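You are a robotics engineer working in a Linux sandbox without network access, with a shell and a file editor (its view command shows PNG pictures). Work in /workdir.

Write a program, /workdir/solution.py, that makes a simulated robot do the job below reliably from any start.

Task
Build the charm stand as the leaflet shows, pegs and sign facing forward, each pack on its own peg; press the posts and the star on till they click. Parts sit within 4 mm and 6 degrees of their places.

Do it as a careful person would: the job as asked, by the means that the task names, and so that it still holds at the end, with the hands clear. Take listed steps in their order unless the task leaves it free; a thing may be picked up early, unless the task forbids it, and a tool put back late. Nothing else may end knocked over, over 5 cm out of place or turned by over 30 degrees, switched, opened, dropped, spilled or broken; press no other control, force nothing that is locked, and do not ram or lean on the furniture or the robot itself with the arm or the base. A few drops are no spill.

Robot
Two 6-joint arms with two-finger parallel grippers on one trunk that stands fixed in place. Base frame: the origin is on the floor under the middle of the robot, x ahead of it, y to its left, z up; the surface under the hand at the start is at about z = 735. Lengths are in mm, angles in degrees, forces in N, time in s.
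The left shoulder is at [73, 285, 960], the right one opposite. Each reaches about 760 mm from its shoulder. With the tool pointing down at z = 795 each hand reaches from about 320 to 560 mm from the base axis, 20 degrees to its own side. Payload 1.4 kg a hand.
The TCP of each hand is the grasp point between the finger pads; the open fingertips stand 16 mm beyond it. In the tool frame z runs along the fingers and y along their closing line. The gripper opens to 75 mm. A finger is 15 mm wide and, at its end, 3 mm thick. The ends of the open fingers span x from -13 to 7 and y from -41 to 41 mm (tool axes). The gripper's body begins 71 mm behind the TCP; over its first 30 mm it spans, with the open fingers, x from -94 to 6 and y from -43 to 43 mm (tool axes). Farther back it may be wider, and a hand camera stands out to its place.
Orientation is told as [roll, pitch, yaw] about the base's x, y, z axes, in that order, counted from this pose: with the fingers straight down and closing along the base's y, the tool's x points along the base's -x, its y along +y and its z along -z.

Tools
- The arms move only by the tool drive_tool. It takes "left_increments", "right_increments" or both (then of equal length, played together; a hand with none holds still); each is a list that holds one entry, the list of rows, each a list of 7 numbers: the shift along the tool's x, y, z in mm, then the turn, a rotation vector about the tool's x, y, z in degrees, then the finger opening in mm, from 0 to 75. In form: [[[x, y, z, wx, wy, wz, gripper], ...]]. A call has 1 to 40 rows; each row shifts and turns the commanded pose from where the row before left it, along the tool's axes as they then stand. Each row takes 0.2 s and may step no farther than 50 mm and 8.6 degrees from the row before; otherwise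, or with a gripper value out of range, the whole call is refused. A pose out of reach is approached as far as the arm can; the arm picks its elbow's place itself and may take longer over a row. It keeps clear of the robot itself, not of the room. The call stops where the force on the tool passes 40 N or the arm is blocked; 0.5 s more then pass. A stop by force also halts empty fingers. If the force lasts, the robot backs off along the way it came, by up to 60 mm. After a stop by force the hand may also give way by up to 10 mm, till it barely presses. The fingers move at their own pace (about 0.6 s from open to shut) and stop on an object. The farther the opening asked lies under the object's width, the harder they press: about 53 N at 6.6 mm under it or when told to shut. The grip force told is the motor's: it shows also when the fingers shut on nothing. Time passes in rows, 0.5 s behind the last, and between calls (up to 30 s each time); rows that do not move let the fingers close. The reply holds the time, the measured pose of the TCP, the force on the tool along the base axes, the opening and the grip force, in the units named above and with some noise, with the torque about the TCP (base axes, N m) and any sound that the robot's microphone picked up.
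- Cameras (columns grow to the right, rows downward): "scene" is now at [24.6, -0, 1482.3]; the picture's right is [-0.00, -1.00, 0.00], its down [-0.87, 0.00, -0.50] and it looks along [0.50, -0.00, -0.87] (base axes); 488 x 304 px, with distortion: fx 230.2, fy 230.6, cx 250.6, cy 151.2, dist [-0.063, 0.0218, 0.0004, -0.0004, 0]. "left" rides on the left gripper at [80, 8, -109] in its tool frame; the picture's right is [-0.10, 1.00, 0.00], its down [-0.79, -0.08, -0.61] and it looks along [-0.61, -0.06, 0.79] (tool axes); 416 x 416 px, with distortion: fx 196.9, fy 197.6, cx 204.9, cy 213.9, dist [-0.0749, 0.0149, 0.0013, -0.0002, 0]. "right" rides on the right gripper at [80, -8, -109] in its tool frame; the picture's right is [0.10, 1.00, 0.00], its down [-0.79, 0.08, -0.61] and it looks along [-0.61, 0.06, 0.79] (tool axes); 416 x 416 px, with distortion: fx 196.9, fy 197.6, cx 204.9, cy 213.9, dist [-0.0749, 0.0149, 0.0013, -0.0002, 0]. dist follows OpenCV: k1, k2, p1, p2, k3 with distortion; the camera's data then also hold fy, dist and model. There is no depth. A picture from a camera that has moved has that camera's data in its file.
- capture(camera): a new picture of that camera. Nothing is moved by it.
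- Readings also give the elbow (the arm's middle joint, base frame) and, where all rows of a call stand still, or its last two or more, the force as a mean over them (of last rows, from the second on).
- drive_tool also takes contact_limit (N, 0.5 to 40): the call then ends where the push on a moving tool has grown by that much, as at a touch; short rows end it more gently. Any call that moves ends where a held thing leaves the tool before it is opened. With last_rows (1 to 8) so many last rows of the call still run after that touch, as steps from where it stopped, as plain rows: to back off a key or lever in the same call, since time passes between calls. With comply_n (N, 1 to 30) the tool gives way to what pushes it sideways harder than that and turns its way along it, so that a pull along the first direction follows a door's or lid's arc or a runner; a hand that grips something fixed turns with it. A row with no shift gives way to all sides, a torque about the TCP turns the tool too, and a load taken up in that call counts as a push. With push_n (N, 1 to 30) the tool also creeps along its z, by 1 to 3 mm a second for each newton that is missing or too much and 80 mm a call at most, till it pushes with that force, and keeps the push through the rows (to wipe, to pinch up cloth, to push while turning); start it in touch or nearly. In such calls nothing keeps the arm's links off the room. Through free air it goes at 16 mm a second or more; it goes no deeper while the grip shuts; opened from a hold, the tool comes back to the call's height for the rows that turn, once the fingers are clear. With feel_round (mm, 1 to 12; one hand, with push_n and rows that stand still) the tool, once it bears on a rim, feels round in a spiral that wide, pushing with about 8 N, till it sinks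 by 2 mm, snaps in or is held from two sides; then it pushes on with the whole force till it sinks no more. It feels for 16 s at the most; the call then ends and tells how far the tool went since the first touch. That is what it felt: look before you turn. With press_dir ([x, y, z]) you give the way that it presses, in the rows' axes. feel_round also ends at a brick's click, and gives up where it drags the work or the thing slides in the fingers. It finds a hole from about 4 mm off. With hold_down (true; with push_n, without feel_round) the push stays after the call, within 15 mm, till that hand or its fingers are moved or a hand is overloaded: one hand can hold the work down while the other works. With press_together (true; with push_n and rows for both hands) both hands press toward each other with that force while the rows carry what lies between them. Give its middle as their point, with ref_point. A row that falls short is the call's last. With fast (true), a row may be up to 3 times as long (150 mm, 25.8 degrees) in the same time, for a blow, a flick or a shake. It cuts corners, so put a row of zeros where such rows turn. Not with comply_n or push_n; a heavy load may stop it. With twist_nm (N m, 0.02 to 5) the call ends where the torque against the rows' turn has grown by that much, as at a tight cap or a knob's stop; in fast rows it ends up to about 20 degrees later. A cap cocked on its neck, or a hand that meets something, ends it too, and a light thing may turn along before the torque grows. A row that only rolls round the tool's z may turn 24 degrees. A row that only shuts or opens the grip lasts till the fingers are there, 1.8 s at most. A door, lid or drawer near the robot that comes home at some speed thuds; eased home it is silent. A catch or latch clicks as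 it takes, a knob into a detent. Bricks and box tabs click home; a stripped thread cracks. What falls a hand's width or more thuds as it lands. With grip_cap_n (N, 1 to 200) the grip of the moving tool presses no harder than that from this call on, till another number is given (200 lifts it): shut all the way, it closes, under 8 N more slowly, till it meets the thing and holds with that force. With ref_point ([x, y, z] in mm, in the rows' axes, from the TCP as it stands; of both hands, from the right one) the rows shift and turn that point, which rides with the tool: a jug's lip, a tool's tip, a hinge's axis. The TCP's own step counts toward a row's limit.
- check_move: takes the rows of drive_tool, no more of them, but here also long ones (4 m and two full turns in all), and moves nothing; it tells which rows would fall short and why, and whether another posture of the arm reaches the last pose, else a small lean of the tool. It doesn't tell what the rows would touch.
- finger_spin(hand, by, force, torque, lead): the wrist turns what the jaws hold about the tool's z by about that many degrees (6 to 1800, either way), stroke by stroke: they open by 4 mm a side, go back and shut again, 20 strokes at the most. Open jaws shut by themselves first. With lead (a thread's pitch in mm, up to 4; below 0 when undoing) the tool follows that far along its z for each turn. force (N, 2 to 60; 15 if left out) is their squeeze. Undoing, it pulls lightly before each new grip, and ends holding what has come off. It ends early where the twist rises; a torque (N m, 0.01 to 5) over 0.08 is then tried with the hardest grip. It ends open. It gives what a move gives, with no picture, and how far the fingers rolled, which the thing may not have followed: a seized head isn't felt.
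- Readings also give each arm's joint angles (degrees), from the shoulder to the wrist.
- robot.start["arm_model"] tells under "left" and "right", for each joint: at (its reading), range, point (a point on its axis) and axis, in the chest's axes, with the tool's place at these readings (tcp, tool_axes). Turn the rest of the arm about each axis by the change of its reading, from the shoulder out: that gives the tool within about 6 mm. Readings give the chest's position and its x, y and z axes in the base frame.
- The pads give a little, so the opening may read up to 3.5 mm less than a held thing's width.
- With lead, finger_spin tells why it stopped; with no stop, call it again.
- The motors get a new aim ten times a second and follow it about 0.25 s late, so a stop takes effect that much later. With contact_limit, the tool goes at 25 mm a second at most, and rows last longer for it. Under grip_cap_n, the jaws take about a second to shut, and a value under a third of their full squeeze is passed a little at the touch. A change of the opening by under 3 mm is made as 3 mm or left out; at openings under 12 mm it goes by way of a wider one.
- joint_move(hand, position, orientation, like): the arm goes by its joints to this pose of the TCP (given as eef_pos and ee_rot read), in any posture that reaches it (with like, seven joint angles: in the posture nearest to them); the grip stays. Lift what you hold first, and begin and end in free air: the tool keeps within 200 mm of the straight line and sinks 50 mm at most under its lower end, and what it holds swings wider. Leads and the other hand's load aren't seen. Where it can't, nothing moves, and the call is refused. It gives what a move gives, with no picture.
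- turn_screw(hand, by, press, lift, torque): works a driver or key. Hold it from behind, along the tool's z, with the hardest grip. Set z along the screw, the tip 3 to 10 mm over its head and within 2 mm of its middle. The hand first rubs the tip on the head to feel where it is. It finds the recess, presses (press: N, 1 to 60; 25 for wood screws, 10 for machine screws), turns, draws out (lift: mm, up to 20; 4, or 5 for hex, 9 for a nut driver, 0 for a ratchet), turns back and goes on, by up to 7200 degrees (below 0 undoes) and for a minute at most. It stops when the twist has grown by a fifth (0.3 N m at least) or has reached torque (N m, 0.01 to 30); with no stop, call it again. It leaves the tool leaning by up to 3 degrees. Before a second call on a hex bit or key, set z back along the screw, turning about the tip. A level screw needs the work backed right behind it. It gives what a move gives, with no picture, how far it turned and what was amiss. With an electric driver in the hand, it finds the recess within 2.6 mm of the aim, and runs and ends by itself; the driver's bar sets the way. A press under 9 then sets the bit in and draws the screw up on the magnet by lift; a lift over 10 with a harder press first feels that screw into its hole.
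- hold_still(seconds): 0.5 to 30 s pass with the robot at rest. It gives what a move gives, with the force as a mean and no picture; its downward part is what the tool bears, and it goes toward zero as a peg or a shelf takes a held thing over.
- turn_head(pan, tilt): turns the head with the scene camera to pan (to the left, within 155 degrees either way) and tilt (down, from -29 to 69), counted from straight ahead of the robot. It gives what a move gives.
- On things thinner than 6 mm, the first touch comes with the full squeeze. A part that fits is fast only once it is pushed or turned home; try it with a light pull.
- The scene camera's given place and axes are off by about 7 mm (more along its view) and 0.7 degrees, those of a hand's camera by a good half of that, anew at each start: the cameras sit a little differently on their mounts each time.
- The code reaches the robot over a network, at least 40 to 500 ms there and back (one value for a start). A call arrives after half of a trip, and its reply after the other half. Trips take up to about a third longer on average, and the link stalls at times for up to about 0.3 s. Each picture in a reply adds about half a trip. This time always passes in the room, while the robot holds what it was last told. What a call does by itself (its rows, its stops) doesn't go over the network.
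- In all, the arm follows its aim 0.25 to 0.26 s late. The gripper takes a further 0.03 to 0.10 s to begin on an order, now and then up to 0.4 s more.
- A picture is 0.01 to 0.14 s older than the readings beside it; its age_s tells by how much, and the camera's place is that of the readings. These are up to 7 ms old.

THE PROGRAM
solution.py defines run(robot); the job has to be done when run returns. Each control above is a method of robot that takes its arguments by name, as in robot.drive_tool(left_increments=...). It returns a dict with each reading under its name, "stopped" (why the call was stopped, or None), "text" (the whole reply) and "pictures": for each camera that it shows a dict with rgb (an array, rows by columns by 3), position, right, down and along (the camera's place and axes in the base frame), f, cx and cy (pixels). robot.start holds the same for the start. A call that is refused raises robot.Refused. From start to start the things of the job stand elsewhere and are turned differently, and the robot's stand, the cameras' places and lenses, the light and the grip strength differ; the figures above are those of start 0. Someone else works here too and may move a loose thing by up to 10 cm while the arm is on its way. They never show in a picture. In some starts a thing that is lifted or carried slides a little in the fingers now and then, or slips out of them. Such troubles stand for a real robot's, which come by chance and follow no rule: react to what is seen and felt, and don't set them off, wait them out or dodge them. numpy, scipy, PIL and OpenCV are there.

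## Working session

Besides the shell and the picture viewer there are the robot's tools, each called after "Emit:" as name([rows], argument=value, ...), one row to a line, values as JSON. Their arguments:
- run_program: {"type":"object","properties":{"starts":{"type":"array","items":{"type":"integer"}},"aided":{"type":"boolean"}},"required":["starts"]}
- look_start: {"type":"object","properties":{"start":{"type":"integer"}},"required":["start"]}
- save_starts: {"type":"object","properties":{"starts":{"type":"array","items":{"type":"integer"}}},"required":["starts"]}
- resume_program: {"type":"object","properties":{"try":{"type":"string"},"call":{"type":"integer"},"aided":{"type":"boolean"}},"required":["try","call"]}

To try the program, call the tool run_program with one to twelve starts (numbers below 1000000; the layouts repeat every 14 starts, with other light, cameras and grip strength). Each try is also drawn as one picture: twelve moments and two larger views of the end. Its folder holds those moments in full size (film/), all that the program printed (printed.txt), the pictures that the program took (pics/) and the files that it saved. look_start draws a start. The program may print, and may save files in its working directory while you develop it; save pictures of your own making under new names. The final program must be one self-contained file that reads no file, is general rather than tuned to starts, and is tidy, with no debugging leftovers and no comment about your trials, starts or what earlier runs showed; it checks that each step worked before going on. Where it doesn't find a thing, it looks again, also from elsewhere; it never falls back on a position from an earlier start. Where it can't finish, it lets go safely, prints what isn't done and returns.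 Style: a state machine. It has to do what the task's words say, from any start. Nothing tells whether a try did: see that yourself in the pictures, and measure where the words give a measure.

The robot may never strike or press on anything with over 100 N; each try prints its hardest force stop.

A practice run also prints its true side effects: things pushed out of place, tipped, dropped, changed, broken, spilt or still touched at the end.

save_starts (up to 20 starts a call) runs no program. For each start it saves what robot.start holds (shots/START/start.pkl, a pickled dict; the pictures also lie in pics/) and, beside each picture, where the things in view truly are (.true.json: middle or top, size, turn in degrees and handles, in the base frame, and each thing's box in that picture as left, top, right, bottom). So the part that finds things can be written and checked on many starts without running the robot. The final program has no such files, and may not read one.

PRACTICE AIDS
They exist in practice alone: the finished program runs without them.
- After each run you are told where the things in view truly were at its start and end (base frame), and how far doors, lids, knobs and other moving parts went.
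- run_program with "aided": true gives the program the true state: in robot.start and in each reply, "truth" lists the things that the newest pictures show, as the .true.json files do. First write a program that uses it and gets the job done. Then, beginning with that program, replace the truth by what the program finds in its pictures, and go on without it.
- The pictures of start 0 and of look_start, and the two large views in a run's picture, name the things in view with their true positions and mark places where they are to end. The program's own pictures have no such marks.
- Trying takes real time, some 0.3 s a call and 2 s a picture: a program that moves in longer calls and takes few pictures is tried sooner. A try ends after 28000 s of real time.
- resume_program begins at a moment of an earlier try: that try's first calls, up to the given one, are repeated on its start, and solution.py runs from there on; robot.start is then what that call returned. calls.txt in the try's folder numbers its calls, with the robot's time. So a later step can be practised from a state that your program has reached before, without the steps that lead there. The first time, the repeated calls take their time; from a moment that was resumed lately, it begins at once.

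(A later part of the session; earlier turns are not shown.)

```bash
cd /workdir && wc -l src/*.py && cat src/a_base.py
```

```text
  358 src/a_base.py
  268 src/b_vision.py
  368 src/c_belief.py
  103 src/d_motion.py
  269 src/e_plan.py
  626 src/f_job.py
 1992 total
"""Builds the charm stand: posts, rails, packs, sign and star, in the leaflet's order.

A Kalman filter holds the errors of the arms and cameras and the pose of every part. It is fed by
fitting the parts' edges to each picture. Grips and paths are planned against that belief, and a
state machine takes each part through pick, seat and check.

Lengths are in mm and angles in degrees; a twist is a shift and a rotation vector in radians.
A part's frame has its origin under its middle, x to its back, y to the robot's left and z up.
"""
import itertools
from collections import namedtuple

import cv2
import numpy as np
from scipy.spatial import ConvexHull
from scipy.spatial.transform import Rotation

TABLE = 735.0
DEG = np.pi / 180
X, Y, Z = np.eye(3)


# ---------------------------------------------------------------- geometry

def pose(shift=(0, 0, 0), turn=(0, 0, 0)):
    """Pose from a shift and a rotation vector in degrees."""
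    m = np.eye(4)
    m[:3, :3] = cv2.Rodrigues(np.asarray(turn, float) * DEG)[0]
    m[:3, 3] = shift
    return m


def frame(x, y, z, origin=(0, 0, 0)):
    m = np.eye(4)
    m[:3] = np.array([x, y, z, origin], float).T
    return m


def inv(m):
    return np.linalg.inv(m)


def place(m, points):
    """Points under one pose or a stack of poses."""
    points = np.asarray(points, float)
    shift = m[..., :3, 3] if points.ndim == 1 else m[..., None, :3, 3]
    return points @ np.swapaxes(m[..., :3, :3], -1, -2) + shift


def unit(v):
    return v / np.maximum(np.linalg.norm(v, axis=-1, keepdims=True), 1e-9)


def twisted(m, twist):
    return m @ pose(twist[:3], twist[3:] / DEG)


def twist_between(a, b):
    d = inv(a) @ b
    return np.r_[d[:3, 3], Rotation.from_matrix(d[:3, :3]).as_rotvec()]


def apart(a, b):
    """Distance and angle between two poses."""
    twist = twist_between(a, b)
    return np.linalg.norm(twist[:3]), np.linalg.norm(twist[3:]) / DEG


def line(a, b, step=10.0):
    """Poses on the straight way from a to b, both included."""
    twist = twist_between(a, b)
    count = int(max(np.linalg.norm(twist[:3]), 150 * np.linalg.norm(twist[3:])) / step) + 2
    return np.array([twisted(a, twist * t) for t in np.linspace(0, 1, count)])


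def adjoint(m):
    r = m[:3, :3]
    return np.block([[r, np.cross(m[:3, 3], r.T).T], [np.zeros((3, 3)), r]])


def spread(shift, turn):
    """Covariance of a twist from its standard deviations in mm and degrees."""
    return np.diag(np.r_[np.ones(3) * shift, np.ones(3) * turn * DEG] ** 2)


def yaw_of(m):
    return np.arctan2(m[1, 0] - m[0, 1], m[0, 0] + m[1, 1]) / DEG


def turns_about(axis, angles):
    return Rotation.from_rotvec(np.outer(angles, axis) * DEG).as_matrix()


# ---------------------------------------------------------------- arm kinematics

SIDES = {'left': 1, 'right': -1}
JOINT_LOW = np.array([-148, -88, 14, -88, 2, -118.0])
JOINT_HIGH = np.array([173, 118, 175, 88, 178, 118.0])
JOINT_ZERO = np.array([0, 0, 90, 0, 90, 0.0])
LINK_MASSES = [(1.24, (80, 0, 1092)), (0.85, (200, 0, 1278)), (0.46, (385, 0, 1290)),
               (0.35, (410, 0, 1288)), (0.65, (485, 0, 1280))]
FINGERS_DOWN = frame(-X, Y, -Z)

Posture = namedtuple('Posture', 'tool points axes weight')


def other_hand(hand):
    return 'right' if hand == 'left' else 'left'


def refined(waypoints):
    """The same way through the joints' space, in steps of two degrees at the most."""
    return np.vstack([waypoints[:1]] + [np.linspace(a, b, int(abs(b - a).max() / 2) + 2)[1:]
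                                        for a, b in zip(waypoints, waypoints[1:])])


def forward(hand, joints):
    """Tool pose, joint axes and gravity torques (N m) for rows of joint angles."""
    side = SIDES[hand]
    joints = np.atleast_2d(joints)
    across = 300 * side * Y
    pivots = np.array([(60, 0, 919), (80, 0, 960), (80, 0, 1224), (325, 0, 1284), (399, 0, 1284),
                       (434, 0, 1284)]) + across
    link = np.tile(np.eye(4), (len(joints), 1, 1))
    points, axes, links = [], [], []
    for pivot, axis, angles in zip(pivots, (-side * Z, Y, Y, Y, side * Z, -side * X), (joints - JOINT_ZERO).T):
        points.append(place(link, pivot))
        axes.append(link[:, :3, :3] @ axis)
        step = np.tile(np.eye(4), (len(joints), 1, 1))
        step[:, :3, :3] = turns_about(axis, angles)
        step[:, :3, 3] = pivot - step[:, :3, :3] @ pivot
        link = link @ step
        links.append(link)
    points, axes = np.stack(points, 1), np.stack(axes, 1)
    weight = np.zeros((len(joints), 6))
    for i, (mass, centre) in enumerate(LINK_MASSES, 2):
        lever = place(links[i - 1], centre + across)[:, None] - points[:, :i]
        weight[:, :i] += (np.cross(lever, -9.81e-3 * mass * Z) * axes[:, :i]).sum(2)
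    return Posture(link @ frame(-Z, Y, X, np.array([565.3, 0, 1240]) + across), points, axes, weight)


def inverse(hand, tools):
    """Joint angles for a stack of tool poses; the elbow is straight where a pose is out of reach."""
    side = SIDES[hand]
    tools = np.reshape(tools, (-1, 4, 4))
    x, z = tools[:, :3, 0], tools[:, :3, 2]
    wrist = tools[:, :3, 3] - 166.3 * z - 44 * x - (60, 300 * side, 960)
    azimuth = np.arctan2(wrist[:, 1], wrist[:, 0])
    out = np.c_[np.cos(azimuth), np.sin(azimuth), 0 * azimuth]
    left = np.cross(Z, out)
    swing = np.arcsin(np.clip((z * left).sum(1), -1, 1))
    pitch = np.arctan2(-z[:, 2], (z * out).sum(1))
    under = -out * np.sin(pitch)[:, None] - Z * np.cos(pitch)[:, None]
    roll = np.arctan2((x * np.cross(z, under)).sum(1), (x * under).sum(1))
    ahead = np.hypot(wrist[:, 0], wrist[:, 1]) - 20 - 74 * np.cos(pitch)
    above = wrist[:, 2] + 74 * np.sin(pitch)
    upper, fore = 264.0, np.hypot(245, 60)
    bend = np.arccos(np.clip((ahead ** 2 + above ** 2 - upper ** 2 - fore ** 2) / (2 * upper * fore), -1, 1))
    shoulder = np.arctan2(ahead, above) - np.arctan2(fore * np.sin(bend), upper + fore * np.cos(bend))
    elbow = bend + np.arctan2(60, 245)
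    flex = (pitch - shoulder - elbow + 1.5 * np.pi) % (2 * np.pi) - np.pi
    return np.c_[-side * azimuth, shoulder, elbow, flex, np.pi / 2 + side * swing, -side * roll] / DEG


def joint_room(joints):
    """Degrees left to the nearest joint limit; a nearly straight elbow counts as one."""
    room = np.minimum(joints - JOINT_LOW, JOINT_HIGH - joints)
    room[..., 2] = np.minimum(room[..., 2], (joints[..., 2] - JOINT_LOW[2] - 8) / 2)
    return room.min(-1)


# ---------------------------------------------------------------- bodies

FRONT = frame(-Y, Z, -X)
MOST_PLANES = 14


def rectangle(a, b, x=0.0, y=0.0):
    return np.array([(-a, -b), (a, -b), (a, b), (-a, b)]) / 2 + (x, y)


def circle(radius, count=12):
    angles = np.arange(count) * 2 * np.pi / count
    return np.c_[np.cos(angles), np.sin(angles)] * radius * 1.017


def at_height(outline, z):
    return np.c_[outline, np.full(len(outline), z)]


class Body:
    """Convex pieces, with the edges and the spots of colour that a camera can find on them."""

    def __init__(self):
        self.pieces, self.corners, self.rims, self.edges, self.spots = [], [], [], [], []

    def edge(self, a, b, normal, other_normal, rounded=False):
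        self.edges.append(np.r_[a, b, normal, other_normal, rounded])

    def loft(self, low, high):
        """A convex piece between two outlines with as many corners each."""
        corners = np.r_[low, high]
        planes = np.unique(ConvexHull(corners).equations.round(4), axis=0)
        self.pieces.append(np.resize(planes, (MOST_PLANES, 4)))
        self.corners.append(corners)
        for a, b in zip(np.r_[low, high, low], np.r_[np.roll(low, 1, 0), np.roll(high, 1, 0), high]):
            self.rims.append(np.linspace(a, b, int(np.linalg.norm(b - a) / 6) + 2))
        return self

    def block(self, outline, low, high, where=np.eye(4)):
        return self.loft(place(where, at_height(outline, low)), place(where, at_height(outline, high)))

    def prism(self, outline, low, high, where=np.eye(4), rounded=False, based=True):
        """A piece whose edges show; `based` tells whether those round its base do."""
        outline = np.array(outline, float)
        sides = np.roll(outline, -1, 0) - outline
        normals = unit(at_height(sides[:, ::-1] * (1, -1), 0)) @ where[:3, :3].T
        bottom, top = place(where, at_height(outline, low)), place(where, at_height(outline, high))
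        for i, normal in enumerate(normals):
            j = (i + 1) % len(outline)
            if based:
                self.edge(bottom[i], bottom[j], normal, -where[:3, 2])
            self.edge(top[i], top[j], normal, where[:3, 2])
            self.edge(bottom[i], top[i], normal, normals[i - 1], rounded)
        return self.block(outline[ConvexHull(outline).vertices], low, high, where)

    def outline(self, outline, where):
        """The border of a label or a hole in a face."""
        corners = place(where, at_height(outline, 0))
        for a, b in zip(corners, np.roll(corners, 1, 0)):
            self.edge(a, b, where[:3, 2], where[:3, 2])
        return self

    def colour(self, xs, ys, zs):
        """A grid of points inside the body that show its colour from any side."""
        self.spots += list(itertools.product(xs, ys, zs))
        return self

    def done(self):
        self.pieces, self.edges, self.spots = np.array(self.pieces), np.array(self.edges), np.array(self.spots, float)
        self.rims = np.unique(np.vstack(self.rims).round(2), axis=0)
        self.centre = (self.rims.min(0) + self.rims.max(0)) / 2
        self.radius = np.linalg.norm(self.rims - self.centre, axis=1).max()
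        return self

    def resting(self, turn):
        """The pose in which it lies on a level top when turned over like that."""
        return pose(-place(pose(turn=turn), self.rims)[:, 2].min() * Z, turn)

    def distance(self, points):
        """How far points in the body's frame lie outside it (at least)."""
        return (np.tensordot(points, self.pieces[..., :3], (-1, -1)) + self.pieces[..., 3]).max(-1).min(-1)


def joined(members):
    """One body from bodies and their poses; the first gives the spots."""
    whole = Body()
    for body, at in members:
        whole.pieces += list(body.pieces @ inv(at))
        whole.corners += [place(at, corners) for corners in body.corners]
        whole.rims.append(place(at, body.rims))
        a, b, normal, other_normal, rounded = np.split(body.edges, [3, 6, 9, 12], 1)
        whole.edges += list(np.c_[place(at, a), place(at, b), normal @ at[:3, :3].T, other_normal @ at[:3, :3].T, rounded])
    whole.spots = list(place(members[0][1], members[0][0].spots))
    return whole.done()


FOOT_TOP, STUD_BACK, STUD_APART = 18.0, 22.0, 112.0
POST_SHOULDER, POST_TOP, RAIL_TOP, SIGN_TOP = 66.0, 94.0, 14.0, 36.0
PEG_APART, PEG_HEIGHT, PEG_TIP, PEG_RADIUS = 66.0, 9.0, -53.0, 2.3
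HOLE_TOP = 61.2


def foot_body():
    body = Body().prism(rectangle(98.7, 259), 0, 17.3).colour((-35, 0, 35), np.linspace(-115, 115, 7), [12])
    for side in (-1, 1):
        body.prism(rectangle(10, 10, STUD_BACK, side * STUD_APART), 17.3, 30.8)
    return body.done()


def post_body():
    body = Body().prism(rectangle(21.8, 21.8), 0, 65.8).prism(rectangle(10, 10), 65.8, 92.5)
    return body.colour((-5, 5), (-5, 5), (8, 24, 42, 58)).colour([0], [0], (74, 86)).done()


def rail_body():
    body = Body().prism(rectangle(22, 250), 0, RAIL_TOP).colour((-3, 3), np.linspace(-94, 94, 9), [10])
    for side in (-1, 1):
        body.outline(rectangle(11.4, 11.4, 0, side * STUD_APART), pose(RAIL_TOP * Z))
        body.outline(rectangle(11.4, 11.4, 0, side * STUD_APART), pose(turn=180 * X))
    for y in (-PEG_APART, 0, PEG_APART):
        body.prism(circle(PEG_RADIUS), 11, -PEG_TIP, pose((0, y, PEG_HEIGHT)) @ FRONT, rounded=True, based=False)
    return body.done()


def sign_body():
    body = Body().prism(rectangle(20, 250), 0, SIGN_TOP).prism(circle(2.7), SIGN_TOP, 43.7, rounded=True)
    return body.colour([0], np.linspace(-115, 115, 9), (6, 31)).done()


def pack_body():
    tab = [(-20, 42), (20, 42), (20, 61), (15, 66), (-15, 66), (-20, 61)]
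    hole = [(-5.7, 48), (5.7, 48), (8.7, 52.5), (0, HOLE_TOP), (-8.7, 52.5)]
    body = Body().prism(rectangle(18, 40), 0, 42).prism(tab, -1.3, 1.3, FRONT)
    body.outline(rectangle(34, 34, 0, 21.2), pose(-9 * X) @ FRONT)
    body.outline(hole, pose(-1.3 * X) @ FRONT).outline(hole, pose(1.3 * X, 180 * Z) @ FRONT)
    return body.colour([0], (-14, 14), (46, 53, 60)).colour((-5, 5), (-12, 0, 12), [41]).colour([-8], [0], [21]).done()


def star_body():
    angles = np.pi / 2 + np.arange(10) * np.pi / 5
    star = np.c_[np.cos(angles), np.sin(angles)] * np.tile([17, 9.2], 5)[:, None] + (0, 21.5)
    body = Body().prism(circle(10), 0, 11.7, rounded=True).prism(star, -4, 4, FRONT)
    return body.colour([0], (-6, 0, 6), (5, 16, 24)).colour([0], [0], [31]).done()


def leaflet_body():
    sheet = pose(turn=27 * Y) @ FRONT
    body = Body().outline(rectangle(420, 297, 0, 148.5), sheet)
    body.block([(0, 0), (193, 0), (135, 264.6)], -210, 210, frame(X, Z, -Y))
    body.spots = list(place(sheet, [(u, v, 0) for u in np.linspace(-195, 195, 7) for v in np.linspace(15, 280, 6)]))
    return body.done()


BODIES = {'foot': foot_body(), 'post': post_body(), 'rail': rail_body(), 'sign': sign_body(),
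          'pack': pack_body(), 'star': star_body(), 'leaflet': leaflet_body()}
PLATFORM = Body().block(rectangle(120, 880, 108), TABLE, 852).done()

CAMERA_MOUNTS = {'left': pose((80.4, 7.8, -109.3), (-28.45, -31.39, 91.76)),
                 'right': pose((80.3, -7.8, -109.6), (-30.56, -27.74, 81.1))}
FINGER_OUTLINES = [[(6.4, 2.6, 16.0), (6.6, 7.4, -12.3), (6.8, 23.7, -51.8)],
                   [(-3.8, -0.05, 16.1), (-17.2, -0.2, 0.4), (-62.3, 3.1, -48.0)]]
FINGER_SECTIONS = [(16, -3.8, 2.6), (-12.3, -29, 7.4), (-52, -66, 24), (-71, -90, 28)]
GRIPPERS = {}


def gripper_body(hand, opening):
    """Fingers, housing, wrist and camera in the tool's frame."""
    key = hand, round(opening)
    if key not in GRIPPERS:
        body = Body()
        for side in (-1, 1):
            def outward(points):
                return (np.array(points, float) + key[1] / 2 * Y) * (1, side, 1)

            sections = [outward([(6.5, 0, z), (6.5, thick, z), (back, thick, z), (back, 0, z)])
                        for z, back, thick in FINGER_SECTIONS]
            for low, high in zip(sections, sections[1:]):
                body.loft(low, high)
            for outline in map(outward, FINGER_OUTLINES):
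                for a, b in zip(outline, outline[1:]):
                    body.edge(a + 0.1 * (b - a), b - 0.1 * (b - a), X, -X)
        body.block(rectangle(101, 88, -44), -103, -62)
        body.block(circle(36, 8) - (44, 0), -225, -103)
        body.block(rectangle(26, 26), -24, -0.5, CAMERA_MOUNTS[hand])
        body.block(rectangle(100, 20, 35, 4 * SIDES[hand]), -130, -110)
        GRIPPERS[key] = body.done()
    return GRIPPERS[key]
```

```bash
cd /workdir && cat src/d_motion.py
```

```text
from c_belief import *  # dev


# ---------------------------------------------------------------- moving an arm

class Setback(Exception):
    """Something did not go as planned; the state machine looks again and tries anew."""


class Arm:
    """Drives one arm in its joints' space and reports its readings to the belief."""

    def __init__(self, robot, belief, hand):
        self.robot, self.belief, self.hand = robot, belief, hand
        self.heard = ''
        self.read(robot.start)
        self.aim, self.adrift = self.joints, True
        self.asked = self.opening

    def read(self, reply):
        """Joins the joints' and the tool's readings into one set of joint angles."""
        hand = self.hand
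        joints = np.array(reply[f'{hand}_joint angles'], float)[[0, 1, 3, 4, 5, 6]]
        tool, points, axes, _ = (value[0] for value in forward(hand, joints))
        told = Rotation.from_euler('xyz', reply[f'{hand}_ee_rot'], degrees=True).as_matrix() @ FINGERS_DOWN[:3, :3]
        misfit = np.r_[reply[f'{hand}_eef_pos'] - tool[:3, 3], Rotation.from_matrix(told @ tool[:3, :3].T).as_rotvec()]
        slope = np.c_[np.cross(axes, tool[:3, 3] - points), axes].T * DEG
        self.joints = joints + slope.T @ np.linalg.solve(slope @ slope.T + spread(0.15, 0.06) / 0.035 ** 2, misfit)
        self.opening = reply[f'{hand}_gripper_width']
        self.bearing = reply[f'{hand}_wrist_force'][2]
        self.heard += str(reply.get('heard') or '')
        self.belief.read(hand, self.joints, self.opening)

    @property
    def tool(self):
        return self.belief.where(self.hand)

    def anchor(self):
        """Commands the pose of `aim` outright; after a stop, the rows no longer tell where the command lies."""
        tool = forward(self.hand, self.aim).tool[0]
        angles = Rotation.from_matrix(tool[:3, :3] @ FINGERS_DOWN[:3, :3].T).as_euler('xyz', degrees=True)
        self.read(self.robot.joint_move(hand=self.hand, position=tool[:3, 3].tolist(), orientation=angles.tolist(),
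                                        like=np.insert(self.aim, 2, 0).tolist()))
        self.adrift = False

    def drive(self, path, still, **options):
        """Commands these joint angles one row after the other, and then `still` rows of rest."""
        tools = forward(self.hand, np.vstack([self.aim, *path])).tool
        rows = [[*map(float, twist_between(a, b) / np.repeat([1, DEG], 3)), float(self.asked)]
                for a, b in zip(tools, tools[1:])] + [[0, 0, 0, 0, 0, 0, float(self.asked)]] * still
        for first in range(0, len(rows), 40):
            reply = self.robot.drive_tool(**{f'{self.hand}_increments': [rows[first:first + 40]]}, **options)
            self.read(reply)
            note_drive(self, reply, rows, options)  # dev
            if reply['stopped']:
                self.aim, self.adrift = self.joints, True
                raise Setback(f'the {self.hand} arm was stopped: {reply["stopped"]}')
        self.aim = path[-1] if len(path) else self.aim

    def follow(self, waypoints, pace=36.0, still=3):
        """Moves through joint waypoints, `pace` mm a row at the most, easing in and out."""
        fine = refined(np.vstack([self.aim, *waypoints]))
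        tools = forward(self.hand, fine).tool
        shifts = np.linalg.norm(np.diff(tools[:, :3, 3], axis=0), axis=1)
        turns = Rotation.from_matrix(np.swapaxes(tools[:-1, :3, :3], 1, 2) @ tools[1:, :3, :3]).magnitude() / DEG
        way = np.r_[0, np.cumsum(np.maximum.reduce([shifts, 5 * turns, 4 * abs(np.diff(fine, axis=0)).max(1)]) + 1e-9)]
        for count in itertools.count(1):
            steps = np.minimum(np.minimum(np.arange(count) + 1, np.arange(count, 0, -1)) / 3, 1) * pace
            if steps.sum() >= way[-1]:
                break
        marks = np.cumsum(steps) / steps.sum() * way[-1]
        self.drive(np.array([np.interp(marks, way, column) for column in fine.T]).T, still)

    def slide(self, tool, still=1):
        """Moves the tool straight to a pose. The command keeps its lead, which makes up for the friction."""
        joints = self.belief.joints_for(self.hand, line(self.tool, tool))
        self.follow(self.aim + joints[1:] - joints[0], 14.0, still)

    def shift(self, by, still=1):
        self.slide(pose(by) @ self.tool, still)

    def creep(self, tool, point, way, within, angle, longest=50):
        """Comes to a pose along `way` in shrinking steps, steering a point of the tool onto its line."""
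        for _ in range(12):
            here = place(self.tool, point)
            lag = place(tool, point) - here
            ahead = lag @ way
            aside = lag - ahead * way
            turn = Rotation.from_matrix(tool[:3, :3] @ self.tool[:3, :3].T).as_rotvec() / DEG
            askew = np.linalg.norm(turn) > angle
            note_creep(ahead, aside, turn, self)  # dev
            if abs(ahead) < 1.2 and np.linalg.norm(aside) < within and not askew:
                return
            step = ahead if ahead < -1.2 else np.clip(ahead, 0, np.clip(0.6 * ahead, 2.5, longest))
            if np.linalg.norm(aside) > 3.5:
                step = min(step, 0.2 * ahead)
            self.slide(pose(here + step * way + 0.8 * aside, turn * askew) @ pose(-here) @ self.tool)
        if np.linalg.norm(lag) > 3:
            raise Setback(f'the {self.hand} arm does not get to its place')

    def set_fingers(self, opening, squeeze=200):
        self.asked = float(np.clip(opening, 0, 75))
        self.drive([], 2, grip_cap_n=squeeze)
```

```bash
cd /workdir && cat src/f_job.py | sed -n 1,330p
```

```text
from e_plan import *  # dev


# ---------------------------------------------------------------- the stand

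Seat = namedtuple('Seat', 'kind colour tier y')
PACK_ROWS = ('red', 'yellow', 'blue'), ('pink', 'purple', 'green')
STEPS = [step for tier, row in enumerate(PACK_ROWS) for step in (
    [Seat('post', 'wood', tier, y) for y in (STUD_APART, -STUD_APART)],
    [Seat('rail', 'white', tier, 0)],
    [Seat('pack', colour, tier, y) for colour, y in zip(row, (PEG_APART, 0, -PEG_APART))])]
STEPS += [[Seat('sign', 'teal', 1, 0)], [Seat('star', 'gold', 1, 0)]]
SEATS = [seat for step in STEPS for seat in step]

PACK_FORWARD, PACK_DROP = 30.5, HOLE_TOP - PEG_RADIUS * 2 ** 0.5 - PEG_HEIGHT
PACK_LIFT = 4.5  # this high over its hanging place, a pack has the peg in the middle of its hole

# How a part goes on: how far it slides, the points that have to meet, the angle kept, and how well it then sits.
Joint = namedtuple('Joint', 'depth points angle play')
HOLES = np.array([(0, STUD_APART, 0), (0, -STUD_APART, 0)])
JOINTS = {'post': Joint(14, np.zeros((1, 3)), 1.0, spread(0.15, 0.1)),
          'rail': Joint(28, HOLES, 0.3, spread(0.4, (0.1, 2, 0.15))),
          'pack': Joint(-PEG_TIP - PACK_FORWARD, np.array([(PACK_DROP + PEG_HEIGHT - PACK_LIFT) * Z]), 1.5, spread(1.5, 1.5)),
          'sign': Joint(14, HOLES, 0.3, spread(0.4, (0.1, 1, 0.15))),
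          'star': Joint(8, np.zeros((1, 3)), 1.0, spread(0.3, (0.3, 0.3, 2)))}

FACING_YAWS = {'foot': range(-40, 41, 8), 'leaflet': range(-30, 31, 6), 'sign': range(-88, 89, 8),
               'rail': range(-88, 89, 8), 'pack': range(-90, 90, 15), 'post': range(-45, 45, 15),
               'star': range(-90, 90, 30)}
TOPPLES = {'post': [90 * Y], 'pack': [90 * Y, -90 * Y, 90 * X, -90 * X], 'rail': [180 * X, 90 * Y],
           'sign': [90 * Y, -90 * Y], 'star': [103 * Y]}
SWEEP = [np.array((x, y, TABLE)) for x in (380, 580) for y in (0, -200, 200, -420, 420)]


def seat_on_foot(seat):
    """A part's place on the finished stand, in the foot's frame."""
    rail = FOOT_TOP + seat.tier * (POST_SHOULDER + RAIL_TOP) + POST_SHOULDER
    z = {'post': rail - POST_SHOULDER, 'rail': rail, 'pack': rail - PACK_DROP, 'sign': rail + RAIL_TOP,
         'star': rail + RAIL_TOP + SIGN_TOP}[seat.kind]
    return pose((STUD_BACK - PACK_FORWARD * (seat.kind == 'pack'), seat.y, z))


def takes(seat, part):
    return (seat.kind, seat.colour) == (part.kind, part.colour)


def last_step(part):
    return max(index for index, step in enumerate(STEPS) if any(takes(seat, part) for seat in step))


def describe(seat):
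    side = {1: 'left ', 0: '', -1: 'right '}[int(np.sign(seat.y))]
    name = {'pack': f'{seat.colour} pack', 'sign': 'sign', 'star': 'star'}
    return name.get(seat.kind, f'{("lower", "upper")[seat.tier]} {side}{seat.kind}')


# ---------------------------------------------------------------- the job

Move = namedtuple('Move', 'part seat take leave')
MOST_SETBACKS, MOST_MOVES = 16, 70
STIFFNESS = 6.0  # N per mm, of an arm that bears on something


class Job:
    """The state machine: each state is a method that returns the next one."""

    def __init__(self, robot):
        self.robot = robot
        self.foot = Part('foot', 'wood')
        order = ['sign', 'rail', 'pack', 'post', 'star']
        self.parts = [self.foot, Part('leaflet', 'white')] + sorted(
            (Part(seat.kind, seat.colour) for seat in SEATS), key=lambda part: order.index(part.kind))
        self.belief = Belief(self.parts)
        self.planner = Planner(self.belief)
        self.arms = {hand: Arm(robot, self.belief, hand) for hand in SIDES}
        self.move = self.escape = None
        self.hints, self.within_reach = {}, set()
        self.setbacks = self.moves = self.tries = 0

    @property
    def built(self):
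        return {part.seat: part for part in self.parts if part.seat}

    @property
    def arm(self):
        return self.arms[self.move.take.hand]

    def missing(self):
        return [part for part in self.parts if part.local is None and part.kind != 'leaflet']

    # -- looking

    def slid(self, part, shift, turn):
        return {part: level_doubt(part, self.belief.where(part), shift, turn)} if part.local is not None else {}

    def look(self, camera, jumps=None, fingers=False):
        """Takes a picture and follows the parts in it; one that has left its place is sought near by, or lost."""
        belief, jumps = self.belief, jumps or {}
        picture = belief.prepare(self.robot.capture(camera=camera)['pictures'][camera], camera)
        note_before(self, picture, jumps)  # dev
        if fingers:
            belief.fit_fingers(picture)
        belief.track_all(picture, jumps)
        note_picture(self, picture)  # dev
        for part in belief.known():
            unseen = part.fit is not None and part.misses > 0 and not convincing(part.fit)
            gone = unseen and part.fit.share > 0.6 and (part.fit.colour < 0.12 or part.misses > 2 or part in jumps)
            if gone and (part.carrier is None or part.seat and part.kind == 'pack'):
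                if not self.seek(picture, part, belief.middle(part)) and part is not self.foot:
                    self.lose(part)
        return picture

    def lose(self, part):
        note('LOST', part)  # dev
        self.hints[part] = self.belief.middle(part)
        self.belief.forget(part)

    def seek(self, picture, part, near=None, toppled=False):
        """Seeks a part in a picture and takes it into the belief if it is there."""
        def inside(points):
            on_table = (points[:, 0] > 150) & (points[:, 0] < 900) & (abs(points[:, 1]) < 660)
            return on_table if near is None else on_table & (np.linalg.norm((points - near)[:, :2], axis=1) < 170)

        rests = [(np.eye(4), FACING_YAWS[part.kind])]
        if toppled:
            step = FACING_YAWS[part.kind].step
            rests += [(part.body.resting(turn), range(0, 360, step)) for turn in TOPPLES.get(part.kind, [])]
        fit, at = self.belief.find(picture, part, rests, inside)
        note('seek', part, fit and (fit.edges, fit.colour, fit.share), at)  # dev
        if not convincing(fit) or fit.edges < 0.55:
            return False
        self.belief.put(part, None, at, level_doubt(part, at, 30, 5))
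        if part.kind != 'leaflet':
            self.belief.absorb_found(picture, part, fit)
        part.seat, part.fit = None, fit
        self.within_reach = set() if part is self.foot else self.within_reach - {part}
        return True

    def look_at_work(self):
        """Finds the held part in the fingers, where it may have slid, and the stand, which may have been pushed."""
        part, _, take, _ = self.move
        for shift, turn in ((4, 6), (12, 25)):
            in_grip = doubt_along(inv(part.local), (shift, 0.5, shift), (turn / 5, turn, turn / 5))
            self.look(take.hand, {part: in_grip, **self.slid(self.foot, 10, 4)})
            if convincing(part.fit):
                return
        raise Setback(f'the {part} does not show in the hand')

    # -- going places

    def go(self, hand, tool, short=0):
        """Takes a hand to a pose, or till it is `short` of it, with the other hand out of the way."""
        arm = self.arms[hand]
        self.park(other_hand(hand))
        path = self.planner.route(hand, tool, max(arm.asked, arm.opening))
        if short:
            path = refined(np.vstack([arm.joints, path]))
            far = np.linalg.norm(self.belief.posture(hand, path).tool[:, :3, 3] - tool[:3, 3], axis=1) > short
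            path = path[1:np.flatnonzero(np.r_[True, far])[-1]]
        if len(path):
            arm.follow(path)

    def park(self, hand):
        arm = self.arms[hand]
        if abs(arm.joints - inverse(hand, PARKED[hand])[0]).max() > 12:
            arm.follow(self.planner.route(hand, PARKED[hand], arm.opening))
        if arm.adrift:
            arm.anchor()

    def view(self, hand, target, pitch, yaw, distance=320):
        """Takes a hand to where its camera sees a point past the fingers; tells whether there was such a place."""
        options = sorted(itertools.product((0, 12, -12, 25, 38), (0, 20, -20, 40, -40), (0, 70)),
                         key=lambda option: abs(option[0]) + abs(option[1]) / 2 + option[2] / 5)
        for more_pitch, more_yaw, farther in options:
            turn = pose(target, (yaw + more_yaw) * Z) @ pose(turn=-(pitch + more_pitch) * Y) @ FINGERS_DOWN
            tool = turn @ pose(-CAMERA_MOUNTS[hand][:3, 3] - unit(np.array([-0.3, 0, 0.95])) * (distance + farther))
            if (self.planner.room(hand, tool)[0] > 6 and self.planner.headroom(hand, tool) > OVER_ALL - 20
                    and self.planner.clearance(hand, tool[None], 75, self.planner.obstacles(), 45) >= 45):
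                self.arms[hand].asked = 75
                self.go(hand, tool)
                return True
        return False

    # -- places

    def goal(self, seat):
        """Where a part is to go: by the part that it hangs or sits on, or else by the foot."""
        mate = {'pack': Seat('rail', 'white', seat.tier, 0), 'star': Seat('sign', 'teal', 1, 0)}.get(seat.kind)
        if mate not in self.built:
            return self.belief.where(self.foot) @ seat_on_foot(seat)
        at = self.belief.where(self.built[mate]) @ inv(seat_on_foot(mate)) @ seat_on_foot(seat)
        if seat.kind == 'pack':
            peg = (PACK_DROP + PEG_HEIGHT) * Z
            return pose(place(at, peg) - peg, yaw_of(at) * Z)
        return at

    def way(self, kind):
        """The straight way by which a part leaves its seat."""
        if kind == 'pack':
            return PACK_LIFT * Z - (JOINTS[kind].depth + 20) * self.belief.where(self.foot)[:3, 0]
        return (JOINTS[kind].depth + 18) * Z

    def spot_of(self, part):
        at = self.belief.where(part)
        on_seat = any(takes(seat, part) and apart(seat_on_foot(seat), part.local)[0] < 30 for seat in SEATS)
        return Spot(at, self.way(part.kind) if part.carrier and on_seat else LIFT, self.planner.obstacles(part))

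    def spot_for(self, seat, part):
        footing = self.belief.where(self.foot) if seat.kind in ('post', 'star') else None
        return Spot(self.goal(seat), self.way(seat.kind), self.planner.obstacles(part), footing)

    def obstacles_at(self, index, part):
        """What will stand round a part when the step of that number comes."""
        foot = self.belief.where(self.foot)
        used = [other for other in self.belief.known() if other.loose and last_step(other) < index]
        return self.planner.obstacles(part, *used) + [(BODIES[seat.kind], foot @ seat_on_foot(seat))
                                                      for step in STEPS[:index] for seat in step if seat not in self.built]

    def target(self):
        """The held part's goal as it is now believed, turned as the move has it."""
        part, seat, _, leave = self.move
        return min(alike(part, self.goal(seat)), key=lambda at: apart(at, leave.at)[1]) if seat else leave.at

    def tool_for(self, offset):
        return pose(offset) @ self.target() @ inv(self.move.part.local)

    def misfit(self):
        """From the held part's goal to the part, at each point where they have to meet."""
        part = self.move.part
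        points = JOINTS[part.kind].points
        return place(self.belief.where(part), points) - place(self.target(), points)

    # -- choosing a move

    def shut_in(self, part):
        """Whether the growing stand will keep the hands from a part."""
        if part not in self.within_reach:
            near = gap(part.body, self.belief.where(part), self.foot.body, self.belief.where(self.foot), 150) < 150
            spot = self.spot_of(part)._replace(obstacles=self.obstacles_at(last_step(part), part))
            if near and not any(take.cost < 5 for take in self.planner.accesses(part, [spot], 3)):
                return True
            self.within_reach.add(part)
        return False

    def relay(self, part, seat, index):
        later = self.obstacles_at(index, part)
        plan = self.planner.relay(part, self.spot_of(part), self.spot_for(seat, part)._replace(obstacles=later), later)
        return plan and Move(part, None, *plan)

    def rescues(self, pairs, index):
        """Moves that bring out parts of later steps while the stand is still low."""
        for part in self.belief.known():
            if part.loose and last_step(part) > index and all(part is not wanted for _, wanted in pairs) and self.shut_in(part):
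                yield self.relay(part, next(seat for seat in STEPS[last_step(part)] if takes(seat, part)), last_step(part))

    def seatings(self, pairs, index):
        for seat, part in pairs:
            plan = self.planner.direct(part, self.spot_of(part), self.spot_for(seat, part))
            yield plan and Move(part, seat, *plan)

    def relays(self, pairs, index):
        return (self.relay(part, seat, index) for seat, part in pairs)

    def clearings(self, pairs, index):
        """Moves that take away a part that stands in the way."""
        for (seat, part), other in itertools.product(pairs, self.belief.known()):
            spots = [self.spot_of(part), self.spot_for(seat, part)]
            if other.loose and other is not part and any(
                    gap(part.body, spot.at, other.body, self.belief.where(other), 120) < 120 for spot in spots):
                start = self.spot_of(other)
                room = [(KEEP_OUT, pose(spot.at[:3, 3])) for spot in spots] + self.obstacles_at(len(STEPS), other)
                plan = self.planner.put_aside(other, self.planner.accesses(other, [start], 6), start.obstacles, later=room)
                yield plan and Move(other, None, *plan)

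    # -- states: finding things

    def begin(self):
        self.robot.turn_head(pan=0, tilt=55)
        for hand, arm in self.arms.items():
            arm.follow(inverse(hand, line(forward(hand, arm.joints).tool[0], PARKED[hand], 40)))
            arm.anchor()
        picture = self.look('scene')
        for part in self.parts:
            self.seek(picture, part)
        note_picture(self, picture)  # dev
        return self.calibrate

    def calibrate(self):
        """Looks at the parts with each hand from several sides, which shows how the arms and cameras truly sit."""
        foot = self.belief.where(self.foot)[:3, 3] if self.foot.local is not None else SWEEP[0]
        for hand, side in SIDES.items():
            places = [self.belief.where(part)[:3, 3] for part in self.belief.known() if part.loose]
            middle = np.mean([at for at in places if side * (at[1] - foot[1]) > 0] or [foot], 0)
            for target, pitch, yaw in ((foot + 40 * side * Y, 20, -20 * side), ((foot + middle) / 2, 35, -40 * side),
                                       (middle, 15, -75 * side), (middle, 35, 10 * side)):
                if self.view(hand, target, pitch, yaw):
                    picture = self.look(hand, fingers=True)
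                    for part in self.missing():
                        self.seek(picture, part)
        return self.choose

    def survey(self):
        """Looks over the table from the head, for whatever has moved or is missing."""
        for hand in SIDES:
            self.park(hand)
        picture = self.look('scene', self.slid(self.foot, 10, 4))
        for part in self.missing():
            if self.seek(picture, part, toppled=True):
                self.hints[part] = self.belief.middle(part)
        return self.search

    def search(self):
        """Looks closely at where missing parts seem to be, and then all over the table."""
        for target in [*self.hints.values(), *SWEEP]:
            wanted = [part for part in self.parts if part in self.hints or part in self.missing()]
            hand = 'left' if target[1] > 0 else 'right'
            if wanted and (self.view(hand, target, 20, -20 * SIDES[hand], 280) or self.view(hand := other_hand(hand), target, 20, 0)):
                picture = self.look(hand)
                for part in wanted:
                    if self.seek(picture, part, target, toppled=True):
                        self.hints.pop(part, None)
        self.hints = {}
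        if self.missing():
            self.setbacks += 4
        return self.plan

    def choose(self):
        self.move, self.escape, self.tries = None, None, 0
        return self.survey if self.hints or self.missing() and self.setbacks < MOST_SETBACKS else self.plan
```

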